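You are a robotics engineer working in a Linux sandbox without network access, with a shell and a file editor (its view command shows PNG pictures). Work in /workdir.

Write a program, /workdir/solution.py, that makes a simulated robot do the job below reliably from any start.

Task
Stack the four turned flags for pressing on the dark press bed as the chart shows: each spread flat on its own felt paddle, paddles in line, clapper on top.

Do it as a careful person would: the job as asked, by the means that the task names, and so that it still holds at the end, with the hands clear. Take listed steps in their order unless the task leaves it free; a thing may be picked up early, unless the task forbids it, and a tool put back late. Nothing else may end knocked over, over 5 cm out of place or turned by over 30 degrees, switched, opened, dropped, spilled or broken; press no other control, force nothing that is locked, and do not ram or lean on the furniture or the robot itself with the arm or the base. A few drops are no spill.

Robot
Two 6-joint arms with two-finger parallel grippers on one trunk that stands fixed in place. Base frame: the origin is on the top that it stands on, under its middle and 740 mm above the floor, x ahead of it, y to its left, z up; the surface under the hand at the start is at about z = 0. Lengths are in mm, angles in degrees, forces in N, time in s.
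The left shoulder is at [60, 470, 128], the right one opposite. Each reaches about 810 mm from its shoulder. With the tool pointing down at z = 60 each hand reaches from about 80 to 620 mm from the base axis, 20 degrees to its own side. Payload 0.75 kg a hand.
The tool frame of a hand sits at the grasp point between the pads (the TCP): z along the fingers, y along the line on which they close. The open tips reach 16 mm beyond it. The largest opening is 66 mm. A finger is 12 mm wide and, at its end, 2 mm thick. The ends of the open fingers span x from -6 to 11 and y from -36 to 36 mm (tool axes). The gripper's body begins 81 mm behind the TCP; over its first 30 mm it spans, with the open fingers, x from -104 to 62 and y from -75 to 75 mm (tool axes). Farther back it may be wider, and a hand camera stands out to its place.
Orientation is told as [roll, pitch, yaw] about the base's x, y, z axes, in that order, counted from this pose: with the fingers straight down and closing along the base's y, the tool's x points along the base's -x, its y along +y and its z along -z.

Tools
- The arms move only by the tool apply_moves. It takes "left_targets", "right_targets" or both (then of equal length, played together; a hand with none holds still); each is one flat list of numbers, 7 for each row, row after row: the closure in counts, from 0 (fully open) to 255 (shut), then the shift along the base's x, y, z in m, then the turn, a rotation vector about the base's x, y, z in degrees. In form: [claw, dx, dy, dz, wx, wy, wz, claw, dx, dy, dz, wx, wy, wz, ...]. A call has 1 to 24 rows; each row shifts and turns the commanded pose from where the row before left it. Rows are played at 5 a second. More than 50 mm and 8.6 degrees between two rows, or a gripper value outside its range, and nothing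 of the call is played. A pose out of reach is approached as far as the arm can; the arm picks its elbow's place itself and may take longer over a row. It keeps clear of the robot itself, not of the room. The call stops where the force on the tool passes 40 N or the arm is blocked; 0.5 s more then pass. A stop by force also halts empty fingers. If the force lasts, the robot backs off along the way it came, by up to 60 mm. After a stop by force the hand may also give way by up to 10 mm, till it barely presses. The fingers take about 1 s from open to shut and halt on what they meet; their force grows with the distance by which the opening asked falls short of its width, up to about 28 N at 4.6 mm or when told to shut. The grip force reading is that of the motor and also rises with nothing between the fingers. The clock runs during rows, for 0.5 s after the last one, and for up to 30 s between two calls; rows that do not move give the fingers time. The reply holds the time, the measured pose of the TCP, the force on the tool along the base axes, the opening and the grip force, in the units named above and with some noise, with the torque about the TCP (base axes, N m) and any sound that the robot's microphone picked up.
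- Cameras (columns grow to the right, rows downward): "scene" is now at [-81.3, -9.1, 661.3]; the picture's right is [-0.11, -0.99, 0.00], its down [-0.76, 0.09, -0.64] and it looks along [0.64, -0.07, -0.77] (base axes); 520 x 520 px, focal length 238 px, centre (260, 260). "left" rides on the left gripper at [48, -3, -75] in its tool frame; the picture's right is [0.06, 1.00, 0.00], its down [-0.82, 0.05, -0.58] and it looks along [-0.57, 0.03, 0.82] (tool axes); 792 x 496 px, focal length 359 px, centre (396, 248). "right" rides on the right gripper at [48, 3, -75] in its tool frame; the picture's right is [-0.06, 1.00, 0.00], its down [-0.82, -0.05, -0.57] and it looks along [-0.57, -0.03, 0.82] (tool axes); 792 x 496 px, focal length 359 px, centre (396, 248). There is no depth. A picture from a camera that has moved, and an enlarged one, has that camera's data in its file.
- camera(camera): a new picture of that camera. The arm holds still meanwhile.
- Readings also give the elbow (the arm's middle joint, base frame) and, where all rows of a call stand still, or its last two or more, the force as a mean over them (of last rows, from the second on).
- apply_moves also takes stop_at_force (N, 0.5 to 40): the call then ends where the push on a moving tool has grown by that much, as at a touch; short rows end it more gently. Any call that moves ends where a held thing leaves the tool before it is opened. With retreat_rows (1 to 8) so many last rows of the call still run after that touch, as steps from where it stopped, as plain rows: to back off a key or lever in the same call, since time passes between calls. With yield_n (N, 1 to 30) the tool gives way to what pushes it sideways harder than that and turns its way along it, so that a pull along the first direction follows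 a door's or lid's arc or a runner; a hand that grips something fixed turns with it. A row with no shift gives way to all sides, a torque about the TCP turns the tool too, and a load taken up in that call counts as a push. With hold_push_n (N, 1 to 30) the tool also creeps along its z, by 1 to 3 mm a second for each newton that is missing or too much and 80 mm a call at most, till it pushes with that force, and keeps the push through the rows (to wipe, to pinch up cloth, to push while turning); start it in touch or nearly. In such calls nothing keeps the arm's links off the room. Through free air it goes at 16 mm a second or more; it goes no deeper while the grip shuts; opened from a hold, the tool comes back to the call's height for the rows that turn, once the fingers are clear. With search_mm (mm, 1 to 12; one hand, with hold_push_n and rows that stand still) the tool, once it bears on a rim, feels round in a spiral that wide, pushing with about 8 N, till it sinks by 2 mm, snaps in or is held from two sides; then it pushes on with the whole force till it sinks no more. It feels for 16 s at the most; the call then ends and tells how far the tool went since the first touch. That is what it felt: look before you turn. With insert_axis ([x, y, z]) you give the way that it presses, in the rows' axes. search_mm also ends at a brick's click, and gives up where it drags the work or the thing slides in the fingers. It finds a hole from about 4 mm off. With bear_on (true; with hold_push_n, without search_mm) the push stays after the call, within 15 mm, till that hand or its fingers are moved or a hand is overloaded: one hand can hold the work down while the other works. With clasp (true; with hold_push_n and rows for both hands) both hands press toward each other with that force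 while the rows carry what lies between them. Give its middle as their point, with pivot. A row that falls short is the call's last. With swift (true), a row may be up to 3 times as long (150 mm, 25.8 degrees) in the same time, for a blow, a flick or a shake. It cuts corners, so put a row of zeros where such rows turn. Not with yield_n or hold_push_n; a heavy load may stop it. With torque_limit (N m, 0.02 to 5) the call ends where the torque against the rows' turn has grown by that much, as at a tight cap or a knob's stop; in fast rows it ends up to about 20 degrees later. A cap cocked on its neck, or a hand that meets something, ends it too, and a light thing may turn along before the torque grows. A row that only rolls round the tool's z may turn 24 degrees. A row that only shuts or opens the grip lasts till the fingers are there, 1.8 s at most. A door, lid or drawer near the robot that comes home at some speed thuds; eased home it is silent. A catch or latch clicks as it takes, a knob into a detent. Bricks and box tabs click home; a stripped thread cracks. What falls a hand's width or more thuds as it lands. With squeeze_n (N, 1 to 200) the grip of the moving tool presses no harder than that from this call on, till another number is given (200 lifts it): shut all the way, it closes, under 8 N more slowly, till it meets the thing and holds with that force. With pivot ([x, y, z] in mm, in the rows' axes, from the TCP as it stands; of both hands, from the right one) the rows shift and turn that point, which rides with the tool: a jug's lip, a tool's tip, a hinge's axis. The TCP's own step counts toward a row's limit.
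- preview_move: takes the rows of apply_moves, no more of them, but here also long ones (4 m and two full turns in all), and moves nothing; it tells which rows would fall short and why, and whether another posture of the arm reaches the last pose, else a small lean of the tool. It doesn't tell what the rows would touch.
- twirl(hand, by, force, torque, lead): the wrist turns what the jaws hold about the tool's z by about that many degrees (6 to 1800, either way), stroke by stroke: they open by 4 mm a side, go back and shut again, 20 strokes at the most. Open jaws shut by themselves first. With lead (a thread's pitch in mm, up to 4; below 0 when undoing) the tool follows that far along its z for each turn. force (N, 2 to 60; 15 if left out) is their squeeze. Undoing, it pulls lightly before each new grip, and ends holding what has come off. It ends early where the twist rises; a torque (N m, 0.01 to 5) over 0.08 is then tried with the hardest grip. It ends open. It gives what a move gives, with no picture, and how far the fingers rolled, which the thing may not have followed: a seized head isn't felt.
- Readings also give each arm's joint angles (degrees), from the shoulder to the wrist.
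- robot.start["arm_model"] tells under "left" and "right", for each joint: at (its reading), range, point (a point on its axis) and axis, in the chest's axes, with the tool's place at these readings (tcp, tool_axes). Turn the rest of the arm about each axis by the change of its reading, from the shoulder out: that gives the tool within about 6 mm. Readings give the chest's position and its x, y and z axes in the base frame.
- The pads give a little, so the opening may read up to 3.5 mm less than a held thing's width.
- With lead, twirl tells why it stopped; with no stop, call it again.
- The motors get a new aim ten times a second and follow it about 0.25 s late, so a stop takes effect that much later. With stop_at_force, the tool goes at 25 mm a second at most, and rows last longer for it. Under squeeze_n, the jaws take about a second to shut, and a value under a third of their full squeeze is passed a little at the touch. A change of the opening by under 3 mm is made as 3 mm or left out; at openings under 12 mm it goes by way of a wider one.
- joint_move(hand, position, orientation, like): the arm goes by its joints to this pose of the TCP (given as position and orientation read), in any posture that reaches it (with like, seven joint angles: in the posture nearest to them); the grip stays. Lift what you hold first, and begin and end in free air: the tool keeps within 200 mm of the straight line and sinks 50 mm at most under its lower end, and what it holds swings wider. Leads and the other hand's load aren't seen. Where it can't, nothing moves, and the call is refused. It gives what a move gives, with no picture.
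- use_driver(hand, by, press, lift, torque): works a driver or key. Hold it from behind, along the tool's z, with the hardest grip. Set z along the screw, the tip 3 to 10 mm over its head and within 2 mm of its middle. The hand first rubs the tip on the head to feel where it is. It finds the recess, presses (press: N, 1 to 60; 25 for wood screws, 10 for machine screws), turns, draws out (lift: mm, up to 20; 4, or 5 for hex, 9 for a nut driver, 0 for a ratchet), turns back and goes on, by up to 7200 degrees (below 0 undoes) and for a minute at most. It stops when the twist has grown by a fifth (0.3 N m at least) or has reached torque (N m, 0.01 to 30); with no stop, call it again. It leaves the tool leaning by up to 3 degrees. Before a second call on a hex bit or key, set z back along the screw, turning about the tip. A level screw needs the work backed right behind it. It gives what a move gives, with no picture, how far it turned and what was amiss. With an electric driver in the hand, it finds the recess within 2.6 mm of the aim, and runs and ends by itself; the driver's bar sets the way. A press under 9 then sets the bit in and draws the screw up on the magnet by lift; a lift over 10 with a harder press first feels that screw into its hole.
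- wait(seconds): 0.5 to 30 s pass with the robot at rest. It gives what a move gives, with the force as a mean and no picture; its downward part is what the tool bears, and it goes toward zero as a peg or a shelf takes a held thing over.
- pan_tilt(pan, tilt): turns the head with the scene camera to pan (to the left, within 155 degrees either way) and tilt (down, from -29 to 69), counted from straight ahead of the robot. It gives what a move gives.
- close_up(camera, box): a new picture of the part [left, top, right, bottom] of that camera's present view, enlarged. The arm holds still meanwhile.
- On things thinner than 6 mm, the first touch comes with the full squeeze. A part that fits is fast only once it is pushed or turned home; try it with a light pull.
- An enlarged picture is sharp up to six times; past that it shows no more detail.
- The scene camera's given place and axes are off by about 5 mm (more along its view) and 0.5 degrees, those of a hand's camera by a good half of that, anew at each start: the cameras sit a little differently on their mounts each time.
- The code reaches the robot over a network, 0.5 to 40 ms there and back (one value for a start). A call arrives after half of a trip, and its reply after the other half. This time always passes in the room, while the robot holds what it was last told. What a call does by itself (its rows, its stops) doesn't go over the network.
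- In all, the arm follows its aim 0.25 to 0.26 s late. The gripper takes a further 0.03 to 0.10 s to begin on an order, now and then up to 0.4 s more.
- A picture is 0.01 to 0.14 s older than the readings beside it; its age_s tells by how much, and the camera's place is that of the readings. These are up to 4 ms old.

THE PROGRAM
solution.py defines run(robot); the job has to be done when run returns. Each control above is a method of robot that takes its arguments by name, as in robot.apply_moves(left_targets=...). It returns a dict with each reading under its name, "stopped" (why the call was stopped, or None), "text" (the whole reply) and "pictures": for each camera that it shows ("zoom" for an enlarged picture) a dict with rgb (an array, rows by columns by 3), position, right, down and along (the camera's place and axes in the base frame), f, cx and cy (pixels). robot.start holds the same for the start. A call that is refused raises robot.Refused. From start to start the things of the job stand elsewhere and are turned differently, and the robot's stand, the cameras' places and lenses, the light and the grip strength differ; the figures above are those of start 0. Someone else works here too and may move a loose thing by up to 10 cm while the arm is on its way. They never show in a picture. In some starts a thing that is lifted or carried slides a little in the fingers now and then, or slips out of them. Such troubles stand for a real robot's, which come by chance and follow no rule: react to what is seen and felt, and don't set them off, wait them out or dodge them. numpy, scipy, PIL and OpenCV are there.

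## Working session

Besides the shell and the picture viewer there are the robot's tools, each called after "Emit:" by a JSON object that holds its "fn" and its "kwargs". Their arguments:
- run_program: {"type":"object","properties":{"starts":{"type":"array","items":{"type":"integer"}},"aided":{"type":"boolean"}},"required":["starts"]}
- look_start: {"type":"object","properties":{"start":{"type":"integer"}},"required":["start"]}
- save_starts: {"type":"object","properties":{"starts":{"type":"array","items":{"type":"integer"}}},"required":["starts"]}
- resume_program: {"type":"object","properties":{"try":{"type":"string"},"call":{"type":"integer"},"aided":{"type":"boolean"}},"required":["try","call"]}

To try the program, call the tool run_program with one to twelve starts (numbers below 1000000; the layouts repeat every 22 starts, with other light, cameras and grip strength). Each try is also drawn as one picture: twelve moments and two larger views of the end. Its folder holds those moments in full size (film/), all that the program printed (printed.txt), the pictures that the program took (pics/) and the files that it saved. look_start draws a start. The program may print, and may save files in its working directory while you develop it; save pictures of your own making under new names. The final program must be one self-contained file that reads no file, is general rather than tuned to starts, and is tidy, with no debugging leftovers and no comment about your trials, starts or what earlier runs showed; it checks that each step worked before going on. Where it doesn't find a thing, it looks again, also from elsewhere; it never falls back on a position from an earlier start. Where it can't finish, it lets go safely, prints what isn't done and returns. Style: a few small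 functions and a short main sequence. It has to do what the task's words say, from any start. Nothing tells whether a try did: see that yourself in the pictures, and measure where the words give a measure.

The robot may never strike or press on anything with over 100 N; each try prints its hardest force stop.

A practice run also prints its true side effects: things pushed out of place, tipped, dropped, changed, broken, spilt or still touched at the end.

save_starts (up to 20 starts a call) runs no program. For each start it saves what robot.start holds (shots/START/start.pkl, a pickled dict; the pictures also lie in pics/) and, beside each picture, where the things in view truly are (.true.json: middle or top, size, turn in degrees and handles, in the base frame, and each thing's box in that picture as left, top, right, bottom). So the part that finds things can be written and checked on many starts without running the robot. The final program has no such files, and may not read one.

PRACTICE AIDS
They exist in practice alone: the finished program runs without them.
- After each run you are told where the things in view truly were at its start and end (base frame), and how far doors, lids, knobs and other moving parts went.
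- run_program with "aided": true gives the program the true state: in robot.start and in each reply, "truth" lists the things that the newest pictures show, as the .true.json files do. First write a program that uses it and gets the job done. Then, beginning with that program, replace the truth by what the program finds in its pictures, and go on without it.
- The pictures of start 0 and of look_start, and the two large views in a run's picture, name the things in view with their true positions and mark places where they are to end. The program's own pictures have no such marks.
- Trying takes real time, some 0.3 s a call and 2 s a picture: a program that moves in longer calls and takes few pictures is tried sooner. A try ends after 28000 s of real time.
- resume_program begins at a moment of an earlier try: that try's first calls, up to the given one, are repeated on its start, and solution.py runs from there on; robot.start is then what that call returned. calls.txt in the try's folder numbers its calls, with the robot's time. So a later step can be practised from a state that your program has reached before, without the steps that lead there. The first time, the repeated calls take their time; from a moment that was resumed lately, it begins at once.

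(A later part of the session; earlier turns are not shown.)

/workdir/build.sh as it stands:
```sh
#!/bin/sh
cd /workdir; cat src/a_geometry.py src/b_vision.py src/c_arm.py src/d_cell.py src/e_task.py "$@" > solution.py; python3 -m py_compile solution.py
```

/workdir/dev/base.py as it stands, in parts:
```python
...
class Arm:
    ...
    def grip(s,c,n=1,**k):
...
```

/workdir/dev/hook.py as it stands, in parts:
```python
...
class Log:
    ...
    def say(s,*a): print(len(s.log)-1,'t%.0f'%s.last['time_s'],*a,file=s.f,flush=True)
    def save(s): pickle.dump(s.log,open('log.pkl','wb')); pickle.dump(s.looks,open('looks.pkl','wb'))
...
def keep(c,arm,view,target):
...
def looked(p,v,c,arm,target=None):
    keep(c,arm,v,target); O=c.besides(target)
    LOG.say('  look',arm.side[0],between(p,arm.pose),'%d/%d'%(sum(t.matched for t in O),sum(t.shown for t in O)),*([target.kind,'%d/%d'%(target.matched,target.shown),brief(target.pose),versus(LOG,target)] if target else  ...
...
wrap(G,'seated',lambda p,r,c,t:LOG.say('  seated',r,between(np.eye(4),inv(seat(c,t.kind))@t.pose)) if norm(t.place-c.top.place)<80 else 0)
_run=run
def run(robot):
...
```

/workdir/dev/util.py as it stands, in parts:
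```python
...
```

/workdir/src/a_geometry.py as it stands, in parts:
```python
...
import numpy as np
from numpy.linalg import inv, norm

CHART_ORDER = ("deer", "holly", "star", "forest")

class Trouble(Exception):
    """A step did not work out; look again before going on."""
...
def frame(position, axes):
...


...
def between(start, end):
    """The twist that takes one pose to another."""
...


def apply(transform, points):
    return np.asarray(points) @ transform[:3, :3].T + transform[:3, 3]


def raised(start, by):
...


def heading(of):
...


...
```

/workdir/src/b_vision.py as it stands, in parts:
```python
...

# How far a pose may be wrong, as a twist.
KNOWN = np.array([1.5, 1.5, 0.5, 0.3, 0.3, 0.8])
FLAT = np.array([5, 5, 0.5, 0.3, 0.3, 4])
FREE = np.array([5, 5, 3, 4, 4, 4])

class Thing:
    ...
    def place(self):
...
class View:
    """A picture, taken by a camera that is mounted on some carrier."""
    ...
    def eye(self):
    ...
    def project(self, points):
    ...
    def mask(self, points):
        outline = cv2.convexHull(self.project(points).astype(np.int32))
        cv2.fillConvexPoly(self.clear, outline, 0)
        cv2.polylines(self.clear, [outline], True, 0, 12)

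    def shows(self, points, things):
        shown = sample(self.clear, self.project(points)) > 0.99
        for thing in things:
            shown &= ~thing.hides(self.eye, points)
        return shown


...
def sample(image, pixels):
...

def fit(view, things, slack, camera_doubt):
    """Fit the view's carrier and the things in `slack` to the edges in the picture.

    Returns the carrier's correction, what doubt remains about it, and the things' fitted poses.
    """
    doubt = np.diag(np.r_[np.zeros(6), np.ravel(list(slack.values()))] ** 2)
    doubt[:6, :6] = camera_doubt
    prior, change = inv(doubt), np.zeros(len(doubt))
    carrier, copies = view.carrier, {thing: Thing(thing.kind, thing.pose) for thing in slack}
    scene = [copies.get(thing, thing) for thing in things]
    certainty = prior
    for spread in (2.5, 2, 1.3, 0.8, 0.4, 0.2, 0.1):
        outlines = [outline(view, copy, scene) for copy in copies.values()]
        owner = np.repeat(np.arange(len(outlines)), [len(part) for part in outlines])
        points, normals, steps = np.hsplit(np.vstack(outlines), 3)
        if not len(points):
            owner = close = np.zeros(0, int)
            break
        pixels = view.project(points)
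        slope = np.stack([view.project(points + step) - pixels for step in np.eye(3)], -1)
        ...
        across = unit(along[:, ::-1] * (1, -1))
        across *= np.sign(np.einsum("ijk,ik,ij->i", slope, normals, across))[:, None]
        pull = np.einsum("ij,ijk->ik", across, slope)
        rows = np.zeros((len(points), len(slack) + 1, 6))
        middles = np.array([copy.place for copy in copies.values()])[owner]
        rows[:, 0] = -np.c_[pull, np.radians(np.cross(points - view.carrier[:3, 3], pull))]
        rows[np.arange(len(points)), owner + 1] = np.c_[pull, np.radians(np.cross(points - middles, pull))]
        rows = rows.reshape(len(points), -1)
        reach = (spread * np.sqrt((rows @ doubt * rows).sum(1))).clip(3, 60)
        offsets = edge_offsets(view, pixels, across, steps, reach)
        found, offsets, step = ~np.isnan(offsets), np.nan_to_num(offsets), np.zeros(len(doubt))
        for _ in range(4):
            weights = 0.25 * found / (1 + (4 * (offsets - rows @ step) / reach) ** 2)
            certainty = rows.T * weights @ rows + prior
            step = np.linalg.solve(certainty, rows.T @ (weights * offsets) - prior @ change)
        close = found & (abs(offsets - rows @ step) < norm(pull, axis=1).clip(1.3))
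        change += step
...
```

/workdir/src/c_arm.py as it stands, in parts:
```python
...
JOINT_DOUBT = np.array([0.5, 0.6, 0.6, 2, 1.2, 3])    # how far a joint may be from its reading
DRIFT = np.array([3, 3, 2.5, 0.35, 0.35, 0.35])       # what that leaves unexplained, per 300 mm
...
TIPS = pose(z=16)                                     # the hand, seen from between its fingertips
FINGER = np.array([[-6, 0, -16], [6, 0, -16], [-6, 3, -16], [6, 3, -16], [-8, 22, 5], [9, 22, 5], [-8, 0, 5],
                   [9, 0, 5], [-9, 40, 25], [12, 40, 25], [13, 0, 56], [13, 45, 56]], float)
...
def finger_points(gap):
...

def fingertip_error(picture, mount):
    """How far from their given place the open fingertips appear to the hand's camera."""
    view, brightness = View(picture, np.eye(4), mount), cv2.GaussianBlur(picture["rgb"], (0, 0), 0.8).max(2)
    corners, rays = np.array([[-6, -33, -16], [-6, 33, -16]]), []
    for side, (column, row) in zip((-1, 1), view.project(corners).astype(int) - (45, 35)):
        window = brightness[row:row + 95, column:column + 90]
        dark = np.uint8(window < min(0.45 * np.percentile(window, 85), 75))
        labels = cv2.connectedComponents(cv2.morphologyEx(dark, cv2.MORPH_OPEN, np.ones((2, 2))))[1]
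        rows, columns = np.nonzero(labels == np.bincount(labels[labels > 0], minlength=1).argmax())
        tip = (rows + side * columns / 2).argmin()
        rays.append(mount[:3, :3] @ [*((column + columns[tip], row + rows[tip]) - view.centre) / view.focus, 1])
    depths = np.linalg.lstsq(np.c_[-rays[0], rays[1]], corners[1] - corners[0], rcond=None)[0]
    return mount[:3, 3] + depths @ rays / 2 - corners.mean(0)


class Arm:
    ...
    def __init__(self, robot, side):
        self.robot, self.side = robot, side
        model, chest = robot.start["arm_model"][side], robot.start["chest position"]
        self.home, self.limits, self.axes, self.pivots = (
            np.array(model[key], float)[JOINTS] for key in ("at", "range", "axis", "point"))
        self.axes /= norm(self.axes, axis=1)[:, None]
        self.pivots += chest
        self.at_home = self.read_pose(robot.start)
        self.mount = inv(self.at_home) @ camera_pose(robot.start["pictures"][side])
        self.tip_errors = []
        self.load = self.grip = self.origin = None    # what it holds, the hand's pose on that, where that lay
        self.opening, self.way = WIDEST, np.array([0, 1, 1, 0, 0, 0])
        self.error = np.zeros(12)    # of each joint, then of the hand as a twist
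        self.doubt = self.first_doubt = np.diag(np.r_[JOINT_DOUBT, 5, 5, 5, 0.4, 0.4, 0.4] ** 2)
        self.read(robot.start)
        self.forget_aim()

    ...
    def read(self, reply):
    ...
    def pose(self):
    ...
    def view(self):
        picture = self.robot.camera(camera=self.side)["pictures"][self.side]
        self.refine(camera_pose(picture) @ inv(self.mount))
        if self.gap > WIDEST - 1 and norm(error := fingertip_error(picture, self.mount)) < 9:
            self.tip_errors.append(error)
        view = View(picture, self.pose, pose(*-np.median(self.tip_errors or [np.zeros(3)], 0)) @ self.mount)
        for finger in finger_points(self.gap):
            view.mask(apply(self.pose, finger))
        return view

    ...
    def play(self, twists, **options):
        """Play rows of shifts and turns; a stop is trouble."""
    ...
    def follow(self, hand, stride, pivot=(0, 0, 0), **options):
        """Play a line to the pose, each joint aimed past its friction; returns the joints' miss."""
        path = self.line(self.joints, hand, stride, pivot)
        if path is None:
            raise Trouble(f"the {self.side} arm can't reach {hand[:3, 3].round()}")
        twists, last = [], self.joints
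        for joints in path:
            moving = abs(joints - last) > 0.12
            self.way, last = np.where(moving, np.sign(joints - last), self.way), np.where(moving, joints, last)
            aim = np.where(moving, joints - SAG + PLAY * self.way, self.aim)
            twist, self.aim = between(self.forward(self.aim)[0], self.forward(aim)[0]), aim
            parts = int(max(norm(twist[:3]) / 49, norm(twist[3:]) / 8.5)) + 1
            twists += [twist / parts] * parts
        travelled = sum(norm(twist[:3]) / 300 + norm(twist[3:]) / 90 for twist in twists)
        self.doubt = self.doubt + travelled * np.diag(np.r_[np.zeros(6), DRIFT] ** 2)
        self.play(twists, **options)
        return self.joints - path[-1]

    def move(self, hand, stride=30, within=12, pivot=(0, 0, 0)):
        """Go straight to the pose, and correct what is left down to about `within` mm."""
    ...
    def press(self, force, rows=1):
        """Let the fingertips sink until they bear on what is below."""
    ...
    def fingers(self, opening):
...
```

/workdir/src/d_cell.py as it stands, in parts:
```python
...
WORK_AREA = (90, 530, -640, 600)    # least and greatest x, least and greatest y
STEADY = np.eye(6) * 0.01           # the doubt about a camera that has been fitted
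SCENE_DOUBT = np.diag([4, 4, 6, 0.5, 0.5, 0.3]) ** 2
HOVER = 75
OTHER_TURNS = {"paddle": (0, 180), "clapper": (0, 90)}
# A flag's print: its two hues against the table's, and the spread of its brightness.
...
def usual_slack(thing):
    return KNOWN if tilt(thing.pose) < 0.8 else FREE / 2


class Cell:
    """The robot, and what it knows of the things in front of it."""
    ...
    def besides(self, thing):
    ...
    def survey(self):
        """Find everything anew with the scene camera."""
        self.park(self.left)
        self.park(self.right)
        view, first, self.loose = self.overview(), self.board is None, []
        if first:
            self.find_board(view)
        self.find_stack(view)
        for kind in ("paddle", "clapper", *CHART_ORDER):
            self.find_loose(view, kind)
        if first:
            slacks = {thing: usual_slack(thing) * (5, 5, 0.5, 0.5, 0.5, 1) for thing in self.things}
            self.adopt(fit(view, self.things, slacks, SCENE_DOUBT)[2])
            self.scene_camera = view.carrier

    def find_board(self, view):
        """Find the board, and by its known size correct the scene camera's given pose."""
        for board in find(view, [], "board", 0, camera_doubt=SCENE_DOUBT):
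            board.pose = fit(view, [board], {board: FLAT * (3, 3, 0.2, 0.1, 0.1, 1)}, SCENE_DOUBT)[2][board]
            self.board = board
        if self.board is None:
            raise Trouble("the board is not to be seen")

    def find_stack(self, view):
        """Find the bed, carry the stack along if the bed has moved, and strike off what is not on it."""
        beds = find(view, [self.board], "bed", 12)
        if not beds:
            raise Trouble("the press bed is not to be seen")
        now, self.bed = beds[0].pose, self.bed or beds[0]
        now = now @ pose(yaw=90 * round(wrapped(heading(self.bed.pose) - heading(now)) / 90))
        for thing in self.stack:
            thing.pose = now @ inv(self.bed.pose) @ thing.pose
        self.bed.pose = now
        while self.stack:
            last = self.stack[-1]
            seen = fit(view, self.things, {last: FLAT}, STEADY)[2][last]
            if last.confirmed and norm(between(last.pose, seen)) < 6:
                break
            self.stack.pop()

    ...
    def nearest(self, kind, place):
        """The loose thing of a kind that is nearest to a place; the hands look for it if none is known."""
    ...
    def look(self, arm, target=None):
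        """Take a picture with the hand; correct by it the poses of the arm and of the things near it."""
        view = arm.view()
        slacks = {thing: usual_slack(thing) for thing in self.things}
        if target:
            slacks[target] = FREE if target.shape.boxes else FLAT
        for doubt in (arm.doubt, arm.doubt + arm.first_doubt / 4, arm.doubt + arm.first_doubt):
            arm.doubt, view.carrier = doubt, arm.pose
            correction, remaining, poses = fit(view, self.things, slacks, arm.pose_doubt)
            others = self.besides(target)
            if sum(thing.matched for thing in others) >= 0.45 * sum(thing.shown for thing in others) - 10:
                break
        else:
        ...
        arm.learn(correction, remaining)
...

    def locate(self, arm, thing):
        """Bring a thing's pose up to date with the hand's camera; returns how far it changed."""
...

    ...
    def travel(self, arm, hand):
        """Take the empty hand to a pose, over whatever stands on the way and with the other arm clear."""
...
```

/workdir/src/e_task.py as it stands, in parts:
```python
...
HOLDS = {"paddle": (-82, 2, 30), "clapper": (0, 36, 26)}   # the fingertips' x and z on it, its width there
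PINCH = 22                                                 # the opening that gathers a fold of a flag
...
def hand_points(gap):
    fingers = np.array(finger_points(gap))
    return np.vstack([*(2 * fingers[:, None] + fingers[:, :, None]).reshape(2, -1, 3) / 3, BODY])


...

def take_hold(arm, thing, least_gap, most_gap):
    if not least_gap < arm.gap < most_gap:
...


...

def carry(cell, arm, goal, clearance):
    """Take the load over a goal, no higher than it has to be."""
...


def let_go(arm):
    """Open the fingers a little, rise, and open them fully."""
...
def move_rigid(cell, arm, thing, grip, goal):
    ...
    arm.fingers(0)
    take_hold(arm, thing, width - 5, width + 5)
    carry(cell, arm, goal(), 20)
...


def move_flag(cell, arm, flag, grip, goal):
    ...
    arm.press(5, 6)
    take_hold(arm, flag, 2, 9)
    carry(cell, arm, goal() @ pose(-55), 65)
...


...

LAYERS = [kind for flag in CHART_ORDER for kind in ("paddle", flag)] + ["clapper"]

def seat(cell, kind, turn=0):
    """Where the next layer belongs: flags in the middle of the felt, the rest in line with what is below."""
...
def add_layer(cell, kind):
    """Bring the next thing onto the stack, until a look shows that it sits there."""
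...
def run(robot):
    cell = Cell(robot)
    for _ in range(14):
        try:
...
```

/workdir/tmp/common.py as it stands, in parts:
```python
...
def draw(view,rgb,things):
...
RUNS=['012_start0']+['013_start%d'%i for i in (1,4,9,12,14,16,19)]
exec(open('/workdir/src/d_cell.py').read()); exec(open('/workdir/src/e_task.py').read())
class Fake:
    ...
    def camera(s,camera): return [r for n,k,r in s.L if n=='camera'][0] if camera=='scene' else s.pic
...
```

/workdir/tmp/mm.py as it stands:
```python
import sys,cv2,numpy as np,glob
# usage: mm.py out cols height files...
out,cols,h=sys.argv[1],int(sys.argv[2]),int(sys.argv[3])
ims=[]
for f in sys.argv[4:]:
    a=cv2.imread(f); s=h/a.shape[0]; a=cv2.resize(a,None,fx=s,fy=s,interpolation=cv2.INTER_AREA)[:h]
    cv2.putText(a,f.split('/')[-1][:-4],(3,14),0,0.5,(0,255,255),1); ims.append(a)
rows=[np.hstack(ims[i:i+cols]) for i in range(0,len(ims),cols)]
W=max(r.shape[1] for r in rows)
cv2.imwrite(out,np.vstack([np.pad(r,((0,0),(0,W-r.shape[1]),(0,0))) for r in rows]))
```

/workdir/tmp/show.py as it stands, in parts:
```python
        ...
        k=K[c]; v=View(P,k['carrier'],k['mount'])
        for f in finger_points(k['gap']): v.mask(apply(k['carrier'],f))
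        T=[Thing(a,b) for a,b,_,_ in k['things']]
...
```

```bash
cd /workdir && python3 - <<'E'
s=open('src/a_geometry.py').read()
s=s.replace("from numpy.linalg import inv, norm\n","from numpy.linalg import inv, norm\nfrom scipy.linalg import block_diag\n")
s=s.replace('''def apply(transform''','''def spread(*twist):
    """The doubt (a covariance) about a pose that may be wrong by about this twist."""
    return np.diag(np.square(twist))


def apply(transform''')
open('src/a_geometry.py','w').write(s)
s=open('src/b_vision.py').read()
s=s.replace("""# How far a pose may be wrong, as a twist.
KNOWN = np.array([1.5, 1.5, 0.5, 0.3, 0.3, 0.8])
FLAT = np.array([5, 5, 0.5, 0.3, 0.3, 4])
FREE = np.array([5, 5, 3, 4, 4, 4])""","""KNOWN = spread(1.5, 1.5, 0.5, 0.3, 0.3, 0.8)
FLAT = spread(5, 5, 0.5, 0.3, 0.3, 4)
FREE = spread(5, 5, 3, 4, 4, 4)
STEADY = spread(*[0.1] * 6)""")
s=s.replace("""    doubt = np.diag(np.r_[np.zeros(6), np.ravel(list(slack.values()))] ** 2)
    doubt[:6, :6] = camera_doubt
""","""    doubt = block_diag(camera_doubt, *slack.values())
""")
s=s.replace("def fit(view, things, slack, camera_doubt):","def fit(view, things, slack, camera_doubt=STEADY):")
s=s.replace("for spread in (2.5","for width in (2.5").replace("reach = (spread *","reach = (width *")
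s=s.replace("True, 0, 12)","True, 0, 8)")
open('src/b_vision.py','w').write(s)
s=open('src/c_arm.py').read()
a=s.index("FINGER = "); b=s.index("def fingertip_error")
s=s[:a]+'''FINGER = np.array([*product((-6, 5), (0, 3), [-16]), *product((-21, 22), (5.5, 38), [42])])
RACK = np.array([*product((-25, 28), (7, 60), (43, 60))])
BODY = np.array([*product((-62, 20, 104), (-75, 0, 75), [81]), *product((-70, -40), (-20, 20), [60])])


def moving_parts(gap):
    """The corners of both fingers and of the racks that carry them."""
    return np.array([(part + (0, gap / 2, 0)) * (1, side, 1) for part in (FINGER, RACK) for side in (-1, 1)])


'''+s[b:]
s=s.replace("""        for finger in finger_points(self.gap):
            view.mask(apply(self.pose, finger))""","""        for part in moving_parts(self.gap):
            view.mask(apply(self.pose, part))""")
s=s.replace("np.diag(np.r_[JOINT_DOUBT, 5, 5, 5, 0.4, 0.4, 0.4] ** 2)","spread(*JOINT_DOUBT, 5, 5, 5, 0.4, 0.4, 0.4)")
s=s.replace("np.diag(np.r_[np.zeros(6), DRIFT] ** 2)","spread(*np.zeros(6), *DRIFT)")
open('src/c_arm.py','w').write(s)
s=open('src/d_cell.py').read()
s=s.replace("STEADY = np.eye(6) * 0.01           # the doubt about a camera that has been fitted\n","")
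s=s.replace("np.diag([4, 4, 6, 0.5, 0.5, 0.3]) ** 2","spread(4, 4, 6, 0.5, 0.5, 0.3)")
s=s.replace("FREE / 2","FREE / 4")
s=s.replace("usual_slack(thing) * (5, 5, 0.5, 0.5, 0.5, 1) for","usual_slack(thing) / 4 + spread(7, 7, 0, 0, 0, 1) for")
s=s.replace("FLAT * (3, 3, 0.2, 0.1, 0.1, 1)","spread(15, 15, 0.1, 0.03, 0.03, 4)")
s=s.replace("{last: FLAT}, STEADY)","{last: FLAT})")
s=s.replace("""        view = arm.view()
        slacks = {thing: usual_slack(thing) for thing in self.things}
""","""        view = arm.view()
        if arm.load:
            self.see_load(arm, view)
        slacks = {thing: usual_slack(thing) for thing in self.besides(arm.load)}
""")
s=s.replace("""            others = self.besides(target)
            if sum""","""            if sum""")
s=s.replace("""        if target:
            slacks[target]""","""        others = [thing for thing in slacks if thing is not target]
        if target:
            slacks[target]""")
s=s.replace("""    def locate(self""","""    def see_load(self, arm, view):
        \"\"\"Measure how a rigid load sits between the pads, which let it slide and swing but not twist.\"\"\"
        load, axes = arm.load, arm.pose[:3, :3]
        load.pose = arm.pose @ inv(arm.grip)
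        if load.shape.boxes:
            lever = load.place - apply(arm.pose, (0, 0, -16))
            effect = np.block([[axes, np.radians(np.cross(axes.T, lever)).T], [0 * axes, axes]])
            for scale in (1, 4, 12):
                seen = fit(view, self.things, {load: scale * effect @ IN_HAND @ effect.T})[2][load]
                if load.matched > 0.7 * load.shown:
                    break
            view.carrier, load.pose = arm.pose, seen
            if not load.confirmed:
                raise Trouble(f"the {load.kind} has slipped in the fingers")
            arm.grip = inv(seen) @ arm.pose

    def locate(self""")
s=s.replace("HOVER = 75\n","IN_HAND = spread(2, 0.4, 0.8, 0.4, 1.5, 0.5)\nHOVER = 75\n")
open('src/d_cell.py','w').write(s)
s=open('src/e_task.py').read()
s=s.replace("""    fingers = np.array(finger_points(gap))
    return np.vstack([*(2 * fingers[:, None] + fingers[:, :, None]).reshape(2, -1, 3) / 3, BODY])""","""    parts = moving_parts(gap)
    blends = [share * parts[:, None] + (1 - share) * parts[:, :, None] for share in (0.2, 0.4)]
    return np.vstack([np.reshape(blends, (-1, 3)), BODY])""")
a=s.index("def take_hold"); b=s.index("def carry")
s=s[:a]+'''def take_hold(arm, thing, grip, least_gap, most_gap):
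    if not least_gap < arm.gap < most_gap:
        raise Trouble(f"the fingers didn't get hold of the {thing.kind}")
    arm.load, arm.origin, arm.grip = thing, thing.pose, inv(thing.pose) @ arm.pose
    if thing.kind in HOLDS:    # the pads have drawn it in line
        arm.grip = frame(arm.grip[:3, 3] * (1, 0, 1), grip[:3, :3])


def check_load(cell, arm):
    if arm.gap < 2:
        raise Trouble(f"the {arm.load.kind} has slipped out of the fingers")
    cell.look(arm)


'''+s[b:]
s=s.replace("take_hold(arm, thing, width","take_hold(arm, thing, grip, width").replace("take_hold(arm, flag, 2","take_hold(arm, flag, grip, 2")
open('src/e_task.py','w').write(s)
s=open('dev/hook.py').read()
s=s.replace("""    keep(c,arm,v,target); O=c.besides(target)""","""    target=target or arm.load; keep(c,arm,v,target); O=c.besides(target)""")
open('dev/hook.py','w').write(s)
E
sed -i "s/finger_points/moving_parts/" tmp/show.py
cat > tmp/z.py <<'E'
exec(open('/workdir/tmp/common.py').read())
import pickle
L=load('014_start9'); K={k['call']:k for k in pickle.load(open('runs/014_start9/looks.pkl','rb'))}
ims=[]
for c in (17,19,22,45,47):
    k=K[c]; P=L[c][2]['pictures']['right']; v=View(P,k['carrier'],k['mount'])
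    for f in moving_parts(k['gap']): v.mask(apply(k['carrier'],f))
    class A: pass
    a=A(); a.pose=k['carrier']; cell=Cell.__new__(Cell); T=[Thing(x,y) for x,y,_,_ in k['things']]; cell.board,cell.bed,cell.stack,cell.loose=T[0],T[1],[],T[2:]; a.load=T[k['target']]; a.grip=g=pose(-82,0,18)
    try: cell.see_load(a,v)
    except Trouble as e: print(e)
    print(c,between(g,a.grip),a.load.matched,a.load.shown)
    im=draw(v,P['rgb'],T); cv2.drawContours(im,cv2.findContours(np.uint8(v.clear),cv2.RETR_LIST,cv2.CHAIN_APPROX_SIMPLE)[0],-1,(0,255,0),1); ims.append(im)
save('a.png',np.hstack([ims[0],ims[4]]))
E
python3 tmp/z.py
```

```text
the paddle has slipped in the fingers
17 [0. 0. 0. 0. 0. 0.] 34 63
19 [ 5.1  0.1 -2.   0.1  1.3 -0.5] 36 57
22 [-2.   0.1  2.   0.1  1.5  0.4] 47 63
45 [ 0.7 -0.1 -0.4 -0.1  0.9 -0.5] 48 60
47 [ 0.2 -0.   0.1 -0.   0.7 -0.5] 45 61
```

View /workdir/tmp/a.png

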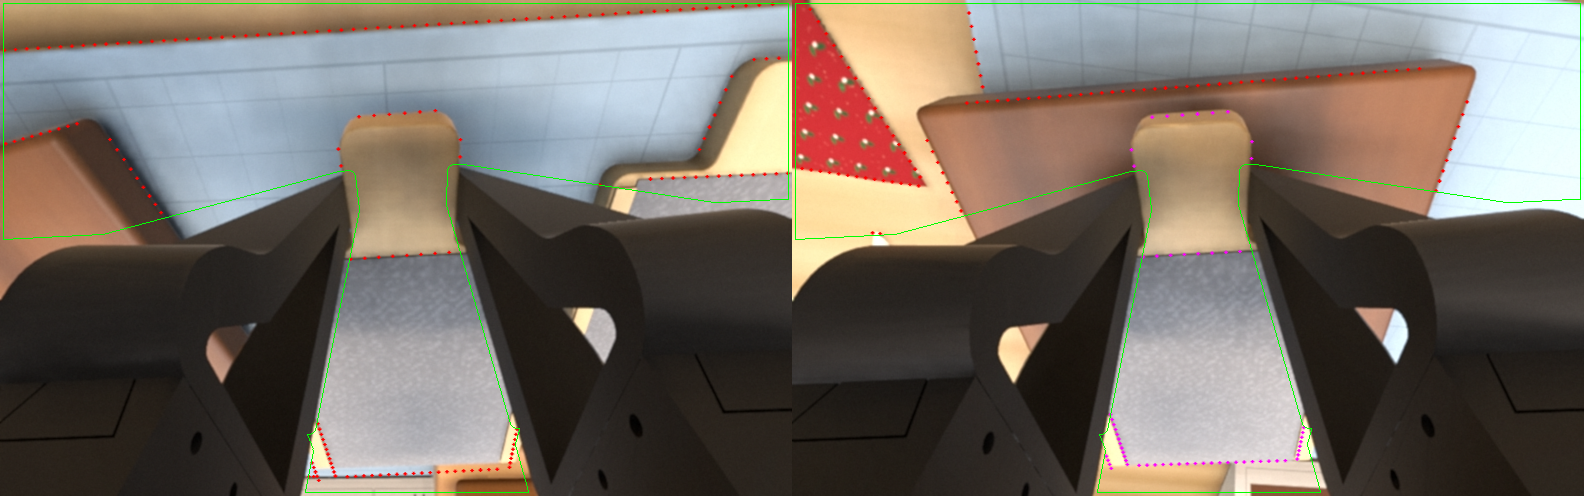

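```bash
cd /workdir && python3 - <<'E'
s=open('src/b_vision.py').read()
s=s.replace("""        cv2.fillConvexPoly(self.clear, outline, 0)
        cv2.polylines(self.clear, [outline], True, 0, 8)
""","""        cv2.fillConvexPoly(self.clear, outline, 0)
        cv2.polylines(self.clear, [outline], True, 0, 6)
""")
s=s.replace("""        shown = sample(self.clear, self.project(points)) > 0.99
""","""        shown = sample(cv2.erode(self.clear, np.ones((7, 7))), self.project(points)) > 0.99
""")
open('src/b_vision.py','w').write(s)
s=open('src/d_cell.py').read()
a=s.index("    def see_load"); b=s.index("    def locate")
s=s[:a]+'''    def see_load(self, arm, view):
        """Measure how a rigid load sits between the pads, which let it slide and swing but not twist."""
        load, axes = arm.load, arm.pose[:3, :3]
        load.pose = arm.pose @ inv(arm.first_grip)
        lever = load.place - apply(arm.pose, (0, 0, -16))
        effect = np.block([[axes, np.radians(np.cross(axes.T, lever)).T], [0 * axes, axes]])
        for scale in (1, 12) if load.shape.boxes else ():
            seen = fit(view, self.things, {load: scale * effect @ IN_HAND @ effect.T})[2][load]
            if load.matched > 0.45 * load.shown:
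                load.pose, arm.grip = seen, inv(seen) @ arm.pose
                return
        if load.shape.boxes:
            raise Trouble(f"the {load.kind} has slipped in the fingers")

'''+s[b:]
open('src/d_cell.py','w').write(s)
s=open('src/e_task.py').read()
s=s.replace("""    arm.load, arm.origin, arm.grip = thing, thing.pose, inv(thing.pose) @ arm.pose
    if thing.kind in HOLDS:    # the pads have drawn it in line
        arm.grip = frame(arm.grip[:3, 3] * (1, 0, 1), grip[:3, :3])
""","""    held = inv(thing.pose) @ arm.pose
    if thing.kind in HOLDS:    # the pads have drawn it in line
        held = frame(held[:3, 3] * (1, 0, 1), grip[:3, :3])
    arm.load, arm.origin, arm.grip, arm.first_grip = thing, thing.pose, held, held
""")
open('src/e_task.py','w').write(s)
s=open('src/c_arm.py').read()
s=s.replace("        self.load = self.grip = self.origin = None    # what it holds, the hand's pose on that, where that lay\n","        self.load = self.origin = None         # what it holds, and where that lay\n        self.grip = self.first_grip = None     # the hand's pose on the load, now and when taken\n")
open('src/c_arm.py','w').write(s)
E
sed -i 's/a.grip=g=/a.grip=a.first_grip=g=/' tmp/z.py; python3 tmp/z.py; sed -i 's/for _ in range(14):/for _ in range(TRIES):/; s/^LAYERS = /TRIES = 14\nLAYERS = /' src/e_task.py; sed -i 's/^_run=run/TRIES=3\n_run=run/' dev/hook.py; ./build.sh dev/hook.py
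```

```text
17 [ 0.6 -0.1 -0.5 -0.1  2.8 -0.7] 37 56
19 [-0.5  0.1 -0.2  0.1  0.9  0.1] 41 56
22 [-2.4  0.1 -0.   0.1  0.7  0.3] 39 56
45 [ 0.7 -0.1 -0.4 -0.1  0.9 -0.5] 48 56
47 [ 0.2 -0.   0.1 -0.   0.7 -0.5] 42 56
```

Emit:
{"fn": "run_program", "kwargs": {"starts": [9], "aided": true}}

```text
start 9: the program ran to its end; ended at 120 s after 83 calls; force stops 0; side effects: none; picture: runs/015_start9/film.png
truly, at the start (base frame, mm): felt paddle middle [288.0, -34.0, 19.0], turned -90.0 degrees; felt paddle middle [287.0, 96.0, 19.0], turned -90.0 degrees; felt paddle middle [286.0, 226.0, 19.0], turned -90.0 degrees; felt paddle middle [277.0, 405.0, 19.0], turned -150.0 degrees; turned deer flag middle [394.0, -505.0, 1.0], its own corners [[420.0, -543.0, 1.0], [420.0, -467.0, 1.0], [320.0, -505.0, 1.0], [320.0, -505.0, 1.0]], 100% lying open; turned holly flag middle [267.0, -396.0, 1.0], its own corners [[291.0, -435.0, 1.0], [294.0, -360.0, 1.0], [193.0, -393.0, 0.0], [193.0, -393.0, 0.0]], 100% lying open; turned star flag middle [395.0, -394.0, 1.0], its own corners [[422.0, -432.0, 1.0], [420.0, -356.0, 1.0], [322.0, -394.0, 0.0], [322.0, -394.0, 0.0]], 100% lying open; turned forest flag middle [259.0, -521.0, 1.0], its own corners [[272.0, -565.0, 1.0], [295.0, -493.0, 1.0], [189.0, -500.0, 0.0], [189.0, -500.0, 0.0]], 100% lying open; wooden clapper middle [452.0, 32.0, 40.0], turned 0.0 degrees; dark press bed middle [321.0, -222.0, 24.0], turned 11.0 degrees
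truly, at the end (base frame, mm): felt paddle middle [313.0, -225.0, 43.0], turned -79.0 degrees; felt paddle middle [287.0, 96.0, 19.0], turned -90.0 degrees; felt paddle middle [286.0, 226.0, 19.0], turned -90.0 degrees; felt paddle middle [277.0, 405.0, 19.0], turned -150.0 degrees; turned deer flag middle [341.0, -223.0, 52.0], its own corners [[358.0, -259.0, 49.0], [349.0, -184.0, 49.0], [278.0, -231.0, 49.0], [278.0, -231.0, 49.0]], 93% lying open; turned holly flag middle [267.0, -396.0, 1.0], its own corners [[291.0, -435.0, 1.0], [294.0, -360.0, 1.0], [193.0, -393.0, 0.0], [193.0, -393.0, 0.0]], 100% lying open; turned star flag middle [395.0, -394.0, 1.0], its own corners [[422.0, -432.0, 1.0], [420.0, -356.0, 1.0], [322.0, -394.0, 0.0], [322.0, -394.0, 0.0]], 100% lying open; turned forest flag middle [259.0, -521.0, 1.0], its own corners [[272.0, -565.0, 1.0], [295.0, -493.0, 1.0], [189.0, -500.0, 0.0], [189.0, -500.0, 0.0]], 100% lying open; wooden clapper middle [452.0, 32.0, 40.0], turned 0.0 degrees; dark press bed middle [321.0, -222.0, 24.0], turned 11.0 degrees; blue project board middle [347.0, 61.0, 6.0], turned -90.0 degrees; pressing chart middle [625.0, 50.0, 133.0], turned -90.0 degrees
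Looking again: the deer is not where it was
Looking again: the left arm was stopped: stopped in row 6 (left hand): the arm was blocked; the commanded pose is now the measured one
Looking again: the deer is not where it was
Not stacked: deer, paddle, holly, paddle, star, paddle, forest, clapper
```

```bash
cd /workdir && sed -n '5,200p' runs/015_start9/dev.txt | cut -c1-170 | head -64
```

```text
8 t5 move_rigid right paddle (310 -36 12|0 t0.0) grip (-82 0 18|0 t0.0) to (331 -222 36|11 t0.0)
9 t13     move r (228 -36 105|0 t0.0) n1 [-1.9  0.8  2.7 -0.2 -0.1  0.1] F [ -3. -11.  -2.]
10 t13   look r [-2.5 -0.7  4.5  1.6  3.2 -3.5] 309/325 paddle 161/180 (310 -36 11|-0 t0.4) err[4 -2 -1|-0] T0 
11 t14     move r (228 -36 55|-0 t0.0) n1 [ 1.  -1.2 -1.3 -0.1 -0.3  0.3] F [1. 0. 3.]
12 t14   look r [-0.3 -0.3 -0.7  0.  -0.1  0. ] 156/163 paddle 147/166 (310 -36 12|-0 t0.4) err[4 -2 -0|-0] T0 
14 t17     move r (228 -36 30|-0 t0.0) n1 [-0.6 -1.   0.3  0.1 -0.   0.1] F [-0.  2.  8.]
15 t18   hold gap 29.1
16 t19     move r (229 -34 80|0 t0.2) n1 [-1.5  0.5  8.4  0.9 -0.2  0. ] F [ 0.  0. -6.]
17 t19   look r [-0.2 -0.2 -0.1 -0.   0.   0.1] 100/100 paddle 36/57 (311 -34 58|1 t2.4) err[4 -0 5|1] T1 
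17 t19   grip change [ 0.4 -0.1 -0.5 -0.1  2.6 -0.3] gap 29.1
18 t22     move r (252 -237 79|10 t2.6) n1 [-0.4  0.  -4.2 -0.6  0.2 -0.1] F [ 4.  8. -2.]
19 t22   look r [-3.8 -0.4 -0.3 -0.   0.1  0.2] 107/108 paddle 31/54 (329 -223 65|10 t0.8) err[2 -0 2|0] T2 
19 t22   grip change [ 3.1  0.1  0.3  0.1 -1.   0.4] gap 29.1
21 t25     move r (257 -236 63|11 t1.6) n2 [-1.1  0.6 -0.3 -0.3  0.3 -0.1] F [-3. -5.  1.]
22 t25   look r [-0.4 -0.3 -0.  -0.   0.1 -0. ] 95/95 paddle 31/57 (336 -221 48|11 t0.9) err[2 1 4|0] T1 
22 t25   grip change [-3.2 -0.1 -0.3 -0.   0.6 -0.3] gap 29.1
25 t27     move r (253 -237 53|11 t2.2) n3 [-0.2  0.6 -0.9 -0.1  0.2 -0. ] F [ 2. -0.  4.]
27 t30     move r (252 -235 114|11 t2.3) n1 [ 0.8 -1.   2.6  0.4 -0.3 -0.4] F [-0. -1. -5.]
29 t31   look r [-0.7  0.1  0.3 -0.1 -0.1 -0. ] 269/271 paddle 158/173 (333 -223 36|10 t0.4) err[3 -1 -0|-1] T0 
29 t31   seated True [ 0.8 -1.1  0.   0.   0.  -0.5]
29 t31 DONE paddle 1
29 t31 move_flag right deer (386 -506 -0|-0 t0.0) grip (8 0 16|90 t0.0) to (349 -220 47|10 t0.0)
30 t35     move r (394 -506 91|90 t0.0) n1 [ 1.6  0.5 -0.2  0.5  0.5  0. ] F [-7.  0.  1.]
31 t35   look r [ 0.5 -4.5 -1.2 -0.3  0.1 -0. ] 292/336 deer 66/68 (388 -506 0|-0 t0.0) err[1 -1 0|-0] T 1.0
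32 t36     move r (396 -506 41|90 t0.0) n1 [ 1.7 -0.4 -2.3  0.2 -0.1  0. ] F [ 1. -0.  4.]
33 t36   look r [-1.8 -0.7 -0.6 -0.  -0.1 -0.1] 189/191 deer 61/62 (388 -506 -0|-0 t0.0) err[1 -1 -0|-0] T 1.0
37 t40     move r (396 -506 19|90 t0.0) n3 [-0.1 -0.2 -0.7 -0.   0.3 -0. ] F [ 2.  3. 12.]
38 t41     press (396 -506 20|90 t0.1) gap 21.8 F [1.6, 1.3, 5.9]
39 t48     press (395 -507 19|90 t0.1) gap 3.4 F [-0.4, 1.0, 8.4]
39 t48   hold gap 3.4
40 t50     move r (395 -507 133|90 t0.1) n1 [ 1.8 -1.3 -0.1 -0.  -0.7 -0.1] F [-0.  1. -5.]
41 t50   look r [-1.4 -1.8  0.4  0.1  0.1  0. ] 150/160 deer 61/62 (384 -506 114|-0 t0.6) err[-9 0 29|-0] T 0.55
41 t50   grip change [0. 0. 0. 0. 0. 0.] gap 3.4
42 t54     move r (303 -229 133|100 t0.1) n1 [-0.7  2.5 -0.7  0.2 -0.2  0.2] F [-5. -5. -2.]
43 t54   look r [ 0.5 -0.9  0.  -0.1 -0.4  0. ] 270/297 deer 61/62 (294 -233 115|10 t0.3) err[-10 -2 28|-1] T 0.62
43 t54   grip change [0. 0. 0. 0. 0. 0.] gap 3.4
44 t56     move r (349 -221 74|100 t0.1) n1 [ 1.5  0.7  0.5 -0.1  0.2  0.1] F [-6. -6.  1.]
45 t56   look r [-1.2 -1.  -0.8  0.1  0.  -0.1] 126/133 deer 61/62 (338 -223 54|10 t0.2) err[6 2 6|-2] T 0.84
45 t56   grip change [0. 0. 0. 0. 0. 0.] gap 3.4
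49 t60     move r (357 -219 67|101 t0.1) n4 [-0.8 -0.1 -0.3  0.   0.2 -0.2] F [1. 1. 8.]
50 t61     press (357 -219 67|101 t0.2) gap 3.4 F [2.6, 0.9, 5.8]
52 t64     move r (356 -220 127|101 t0.2) n1 [-1.3  1.6  2.5  0.6 -0.7  0.3] F [ 1. -0. -6.]
54 t65   look r [-1.2 -2.5  0.8  0.   0.2 -0.2] 529/626 deer 33/68 (349 -220 47|10 t0.0) err[21 5 -1|3] T 0.93
54 t65   xx move_flag the deer is not where it was
54 t65   xx add_layer the deer is not where it was
55 t66     move r (356 -224 188|100 t0.9) n1 [ 0.9  0.1  1.   0.4 -0.2  0.1] F [-0. -0. -6.]
56 t71     move r (300 -450 300|0 t0.0) n1 [ 3.7  1.  -4.5  0.   0.6 -0.3] F [-0.  0. -6.]
59 t71 survey stack 1 boa(350 60 0|-0 t0.0) bed(322 -224 12|11 t0.0) pad(332 -222 36|10 t0.0) pad(309 94 12|0 t0.0) pad(293 390 12|-60 t0.0) pad(310 225 12|0 t0.0) cla(45
60 t80     move r (370 -500 130|90 t0.0) n1 [-1.5 -1.7 -0.6  0.1  0.1  0.3] F [-1.  0.  3.]
61 t80   look r [-4.2 -0.3 -0.5  0.1 -0.1  0.2] 562/623
62 t82     move r (260 -500 130|90 t0.0) n1 [-0.2  2.4 -3.2  0.1  0.9 -0.3] F [7. 1. 1.]
63 t82   look r [-2.  -1.5  1.8 -0.1  0.  -0.1] 463/557
64 t87     move r (200 -330 220|0 t0.0) n1 [ 0.2  0.1  0.9 -0.9  0.5 -0.2] F [-3. -5. -6.]
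65 t87   look r [-3.2  4.5 -0.5  0.2  0.2 -0. ] 516/581
66 t90     move r (200 -60 220|0 t0.0) n1 [-0.3  1.5  3.2 -0.1 -0.1  0.1] F [ -2. -10.  -5.]
67 t90   look r [ 1.7 -1.7  1.1  0.2 -0.1  0. ] 578/615
68 t94     move r (300 -450 300|0 t0.0) n1 [ 0.9 -1.5 -1.1 -0.1  0.1 -0.1] F [-6. -1. -6.]
69 t97     move l (200 170 220|0 t0.0) n1 [-3.3 -0.5  0.4  0.2 -0.4 -0.1] F [-3.  6. -3.]
70 t97   look l [ 1.3  5.1  1.7 -0.1  2.5  0.3] 621/656
71 t99 !! stopped in row 6 (left hand): the arm was blocked; the commanded pose is now the measured one None
71 t99   xx move the left arm was stopped: stopped in row 6 (left hand): the arm was blocked; the commanded pose is now the measured one
71 t99   xx add_layer the left arm was stopped: stopped in row 6 (left hand): the arm was blocked; the commanded pose is now the measured one
72 t101     move l (300 450 300|0 t0.0) n1 [-0.2  3.4  2.7 -0.6 -0.5 -0.1] F [-5.  1. -6.]
75 t101 survey stack 1 boa(350 60 0|-0 t0.0) bed(322 -224 12|11 t0.0) pad(332 -222 36|10 t0.0) pad(309 94 12|0 t0.0) pad(293 390 12|-60 t0.0) pad(310 225 12|0 t0.0) cla(4
```

```bash
cd /workdir && python3 tmp/show.py 015_start9 2 0.9 41r 43r 45r 54r; python3 - <<'E'
import sys; sys.path.insert(0,'/workdir/dev')
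from util import *
L=load('015_start9')
for c in (33,41,43,45,54): print(c,[(t['centre'],t['own_corners'][:3],t['lies_open']) for t in L[c][2]['truth'] if 'deer' in t['name']])
E
```

```text
33 [([394.0, -505.0, 1.0], [[420.0, -543.0, 1.0], [420.0, -467.0, 1.0], [320.0, -505.0, 1.0]], 1.0)]
41 [([392.0, -506.0, 104.0], [[408.0, -542.0, 100.0], [407.0, -470.0, 101.0], [364.0, -506.0, 57.0]], 0.55)]
43 [([304.0, -231.0, 105.0], [[326.0, -264.0, 102.0], [312.0, -193.0, 102.0], [276.0, -237.0, 58.0]], 0.62)]
45 [([342.0, -222.0, 53.0], [[362.0, -256.0, 49.0], [350.0, -184.0, 49.0], [284.0, -236.0, 49.0]], 0.84)]
54 [([341.0, -223.0, 52.0], [[358.0, -259.0, 49.0], [349.0, -184.0, 49.0], [278.0, -231.0, 49.0]], 0.93)]
```

View /workdir/tmp/a.png

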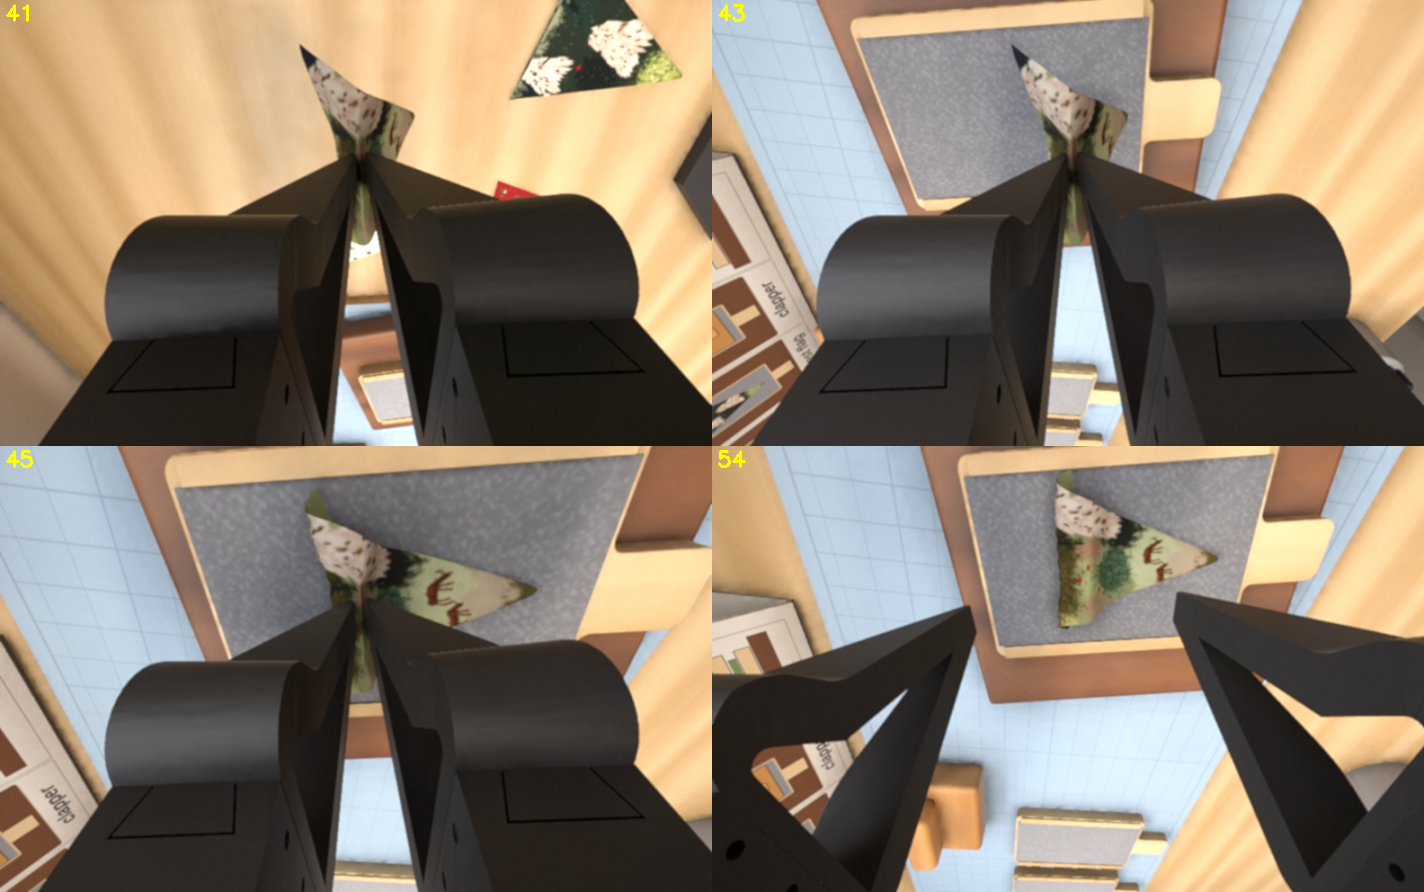

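```bash
cd /workdir && python3 - <<'E'
import sys; sys.path.insert(0,'/workdir/dev')
from util import *
L=load('015_start9')
for c in (69,71,72):
    r=L[c][2]; print(c,{k:v for k,v in r.items() if k.startswith('left')}); print(np.array(L[c][1]['left_targets']).reshape(-1,7)[:,1:4]*1000 if c==71 else '')
print(L[71][2]['text'][:400])
E
ls runs/015_start9/film
```

```text
69 {'left_position': [203.3, 170.5, 219.6], 'left_orientation': [-0.2, 0.4, 0.1], 'left_contact_force': [-2.6, 6.1, -3.2], 'left_ft_torque': [0.24, 0.06, -0.04], 'left_finger_gap': 65.9, 'left_finger_force': 0.0, 'left_joint angles': [64.2, -5.2, 0.0, 97.7, 0.5, 87.5, 64.2], 'left_elbow': [74.2, 441.1, 432.0], "left joints allow a turn about the tool's z of": [240.0, -110.0]}

71 {'left_position': [210.3, 288.9, 218.9], 'left_orientation': [0.7, -0.6, -0.3], 'left_contact_force': [0.8, 5.0, -3.1], 'left_ft_torque': [0.18, 0.22, -0.03], 'left_finger_gap': 65.9, 'left_finger_force': 0.2, 'left_joint angles': [51.0, -23.3, 0.0, 114.9, -0.9, 88.6, 50.8], 'left_elbow': [20.0, 520.0, 427.0], "left joints allow a turn about the tool's z of": [220.0, -120.0]}
[[ 0.68 14.98  4.6 ]
 [ 1.3  24.64 -0.78]
 [ 2.3  36.84 -1.12]
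 [ 1.68 44.73 -1.31]
 [ 2.38 43.42 -1.14]
 [ 1.97 36.69 -0.83]
 [ 1.31 24.43 -0.46]
 [ 0.35  8.33 -0.15]]
72 {'left_position': [296.5, 446.8, 295.9], 'left_orientation': [2.2, -1.1, 0.2], 'left_contact_force': [-5.2, 0.6, -5.6], 'left_ft_torque': [-0.09, -0.24, 0.03], 'left_finger_gap': 65.9, 'left_finger_force': 0.0, 'left_joint angles': [7.5, -22.1, 0.0, 99.2, -2.4, 102.1, 7.2], 'left_elbow': [2.9, 477.9, 427.9], "left joints allow a turn about the tool's z of": [180.0, -160.0]}

time_s: 99.0
left_position: [210.3, 288.9, 218.9]
left_orientation: [0.7, -0.6, -0.3]
left_contact_force: [0.8, 5.0, -3.1]
left_ft_torque: [0.18, 0.22, -0.03]
left_finger_gap: 65.9
left_finger_force: 0.2
left_joint angles: [51.0, -23.3, 0.0, 114.9, -0.9, 88.6, 50.8]
left_elbow: [20.0, 520.0, 427.0]
right_position: [300.8, -451.1, 298.0]
right_orientation: [-3.0, -0.6, 2.2]
right_contact_force: [-2
00_0s.png
01_13s.png
02_19s.png
03_30s.png
04_41s.png
05_54s.png
06_59s.png
07_71s.png
08_87s.png
09_99s.png
10_110s.png
11_120s.png
```

```bash
cd /workdir && python3 tmp/mm.py tmp/a.png 2 480 runs/015_start9/film/09_99s.png runs/015_start9/film/06_59s.png
```

```text
(no output)
```

View /workdir/tmp/a.png

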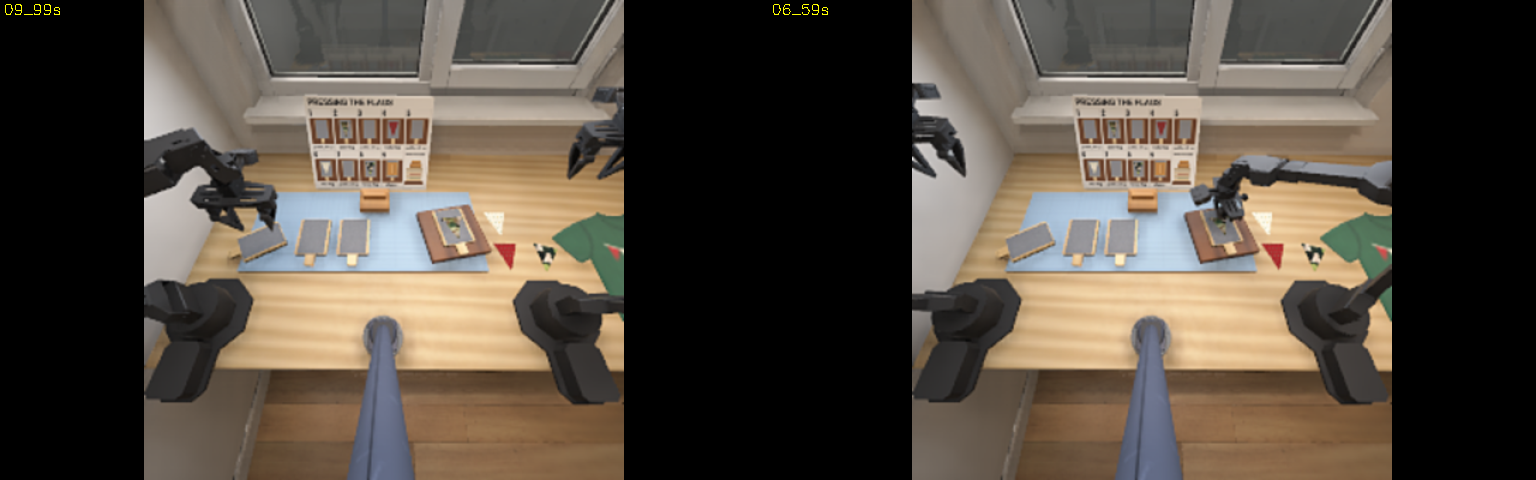

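```bash
cd /workdir && cat > dev/e6.py <<'E'
def flagtruth(arm,name,ref):
    LOG.camera(camera='right'); o=[t for t in LOG.T if t.kind==name][0]; P=[t for t in LOG.T if t.kind=='paddle']; P=min(P,key=lambda t:norm(t.place-o.place))
    return o,'%s %s'%(apply(inv(P.pose),o.raw['own_corners'][:3]).round().tolist(),o.raw['lies_open'])
def _run(robot):
    cell=Cell(robot); cell.survey(); L=cell.left; arm=cell.right
    try:
        L.move(pose(210,240,220))
        for y in range(255,400,15):
            L.move(pose(212,y,220)); LOG.say('ELBOW',y,LOG.last['left_elbow'],L.joints,between(L.pose,pose(212,y,220)))
    except Trouble as e: LOG.say('ELBOW',e,LOG.last['left_elbow'])
    L.move(pose(330,300,220))
    add_layer(cell,'paddle')
    flag=cell.nearest('deer',np.zeros(3))
    for off,way,op in [(8,[(-45,65),(0,22)],22),(8,[(0,65)],22),(8,[(-40,65),(8,20)],22),(15,[(-45,72),(0,20)],22),(15,[(0,72)],26),(15,[(-45,72),(6,18)],26),(2,[(-35,60),(6,25)],26)]:
        grip=pose(off,yaw=90)@TIPS
        cell.travel(arm,raised(flag.pose@grip,40)); arm.fingers(66); cell.look(arm,flag)
        arm.fingers(PINCH); arm.move(raised(flag.pose@grip,3),10,within=1); arm.press(5,4); arm.opening=0; arm.press(5,5)
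        LOG.say('RES gap',arm.gap)
        if arm.gap<2: let_go(arm); continue
        take_hold(arm,flag,grip,2,9); goal=seat(cell,'deer')
        carry(cell,arm,goal@pose(way[0][0]),way[0][1]); check_load(cell,arm)
        for x,z in way[1:]: arm.move(goal@pose(x,0,z)@arm.grip,8,within=3)
        arm.move(raised(goal,1)@arm.grip,5,within=2); arm.press(3,3)
        LOG.say('RES down',flagtruth(arm,'deer',0)[1])
        arm.opening=op; flag.pose=goal; arm.play([np.zeros(6)]); let_go(arm)
        o,s=flagtruth(arm,'deer',0); LOG.say('RES',off,way,op,s)
        C=np.array(o.raw['own_corners'][:3]); flag.pose=pose(*(o.place[:2]+cell.bed.place[:2]-[t for t in LOG.T if t.kind=='bed'][0].place[:2]),goal[2,3],heading(o.pose))
E
./build.sh dev/hook.py dev/e6.py
```

```text
(no output)
```

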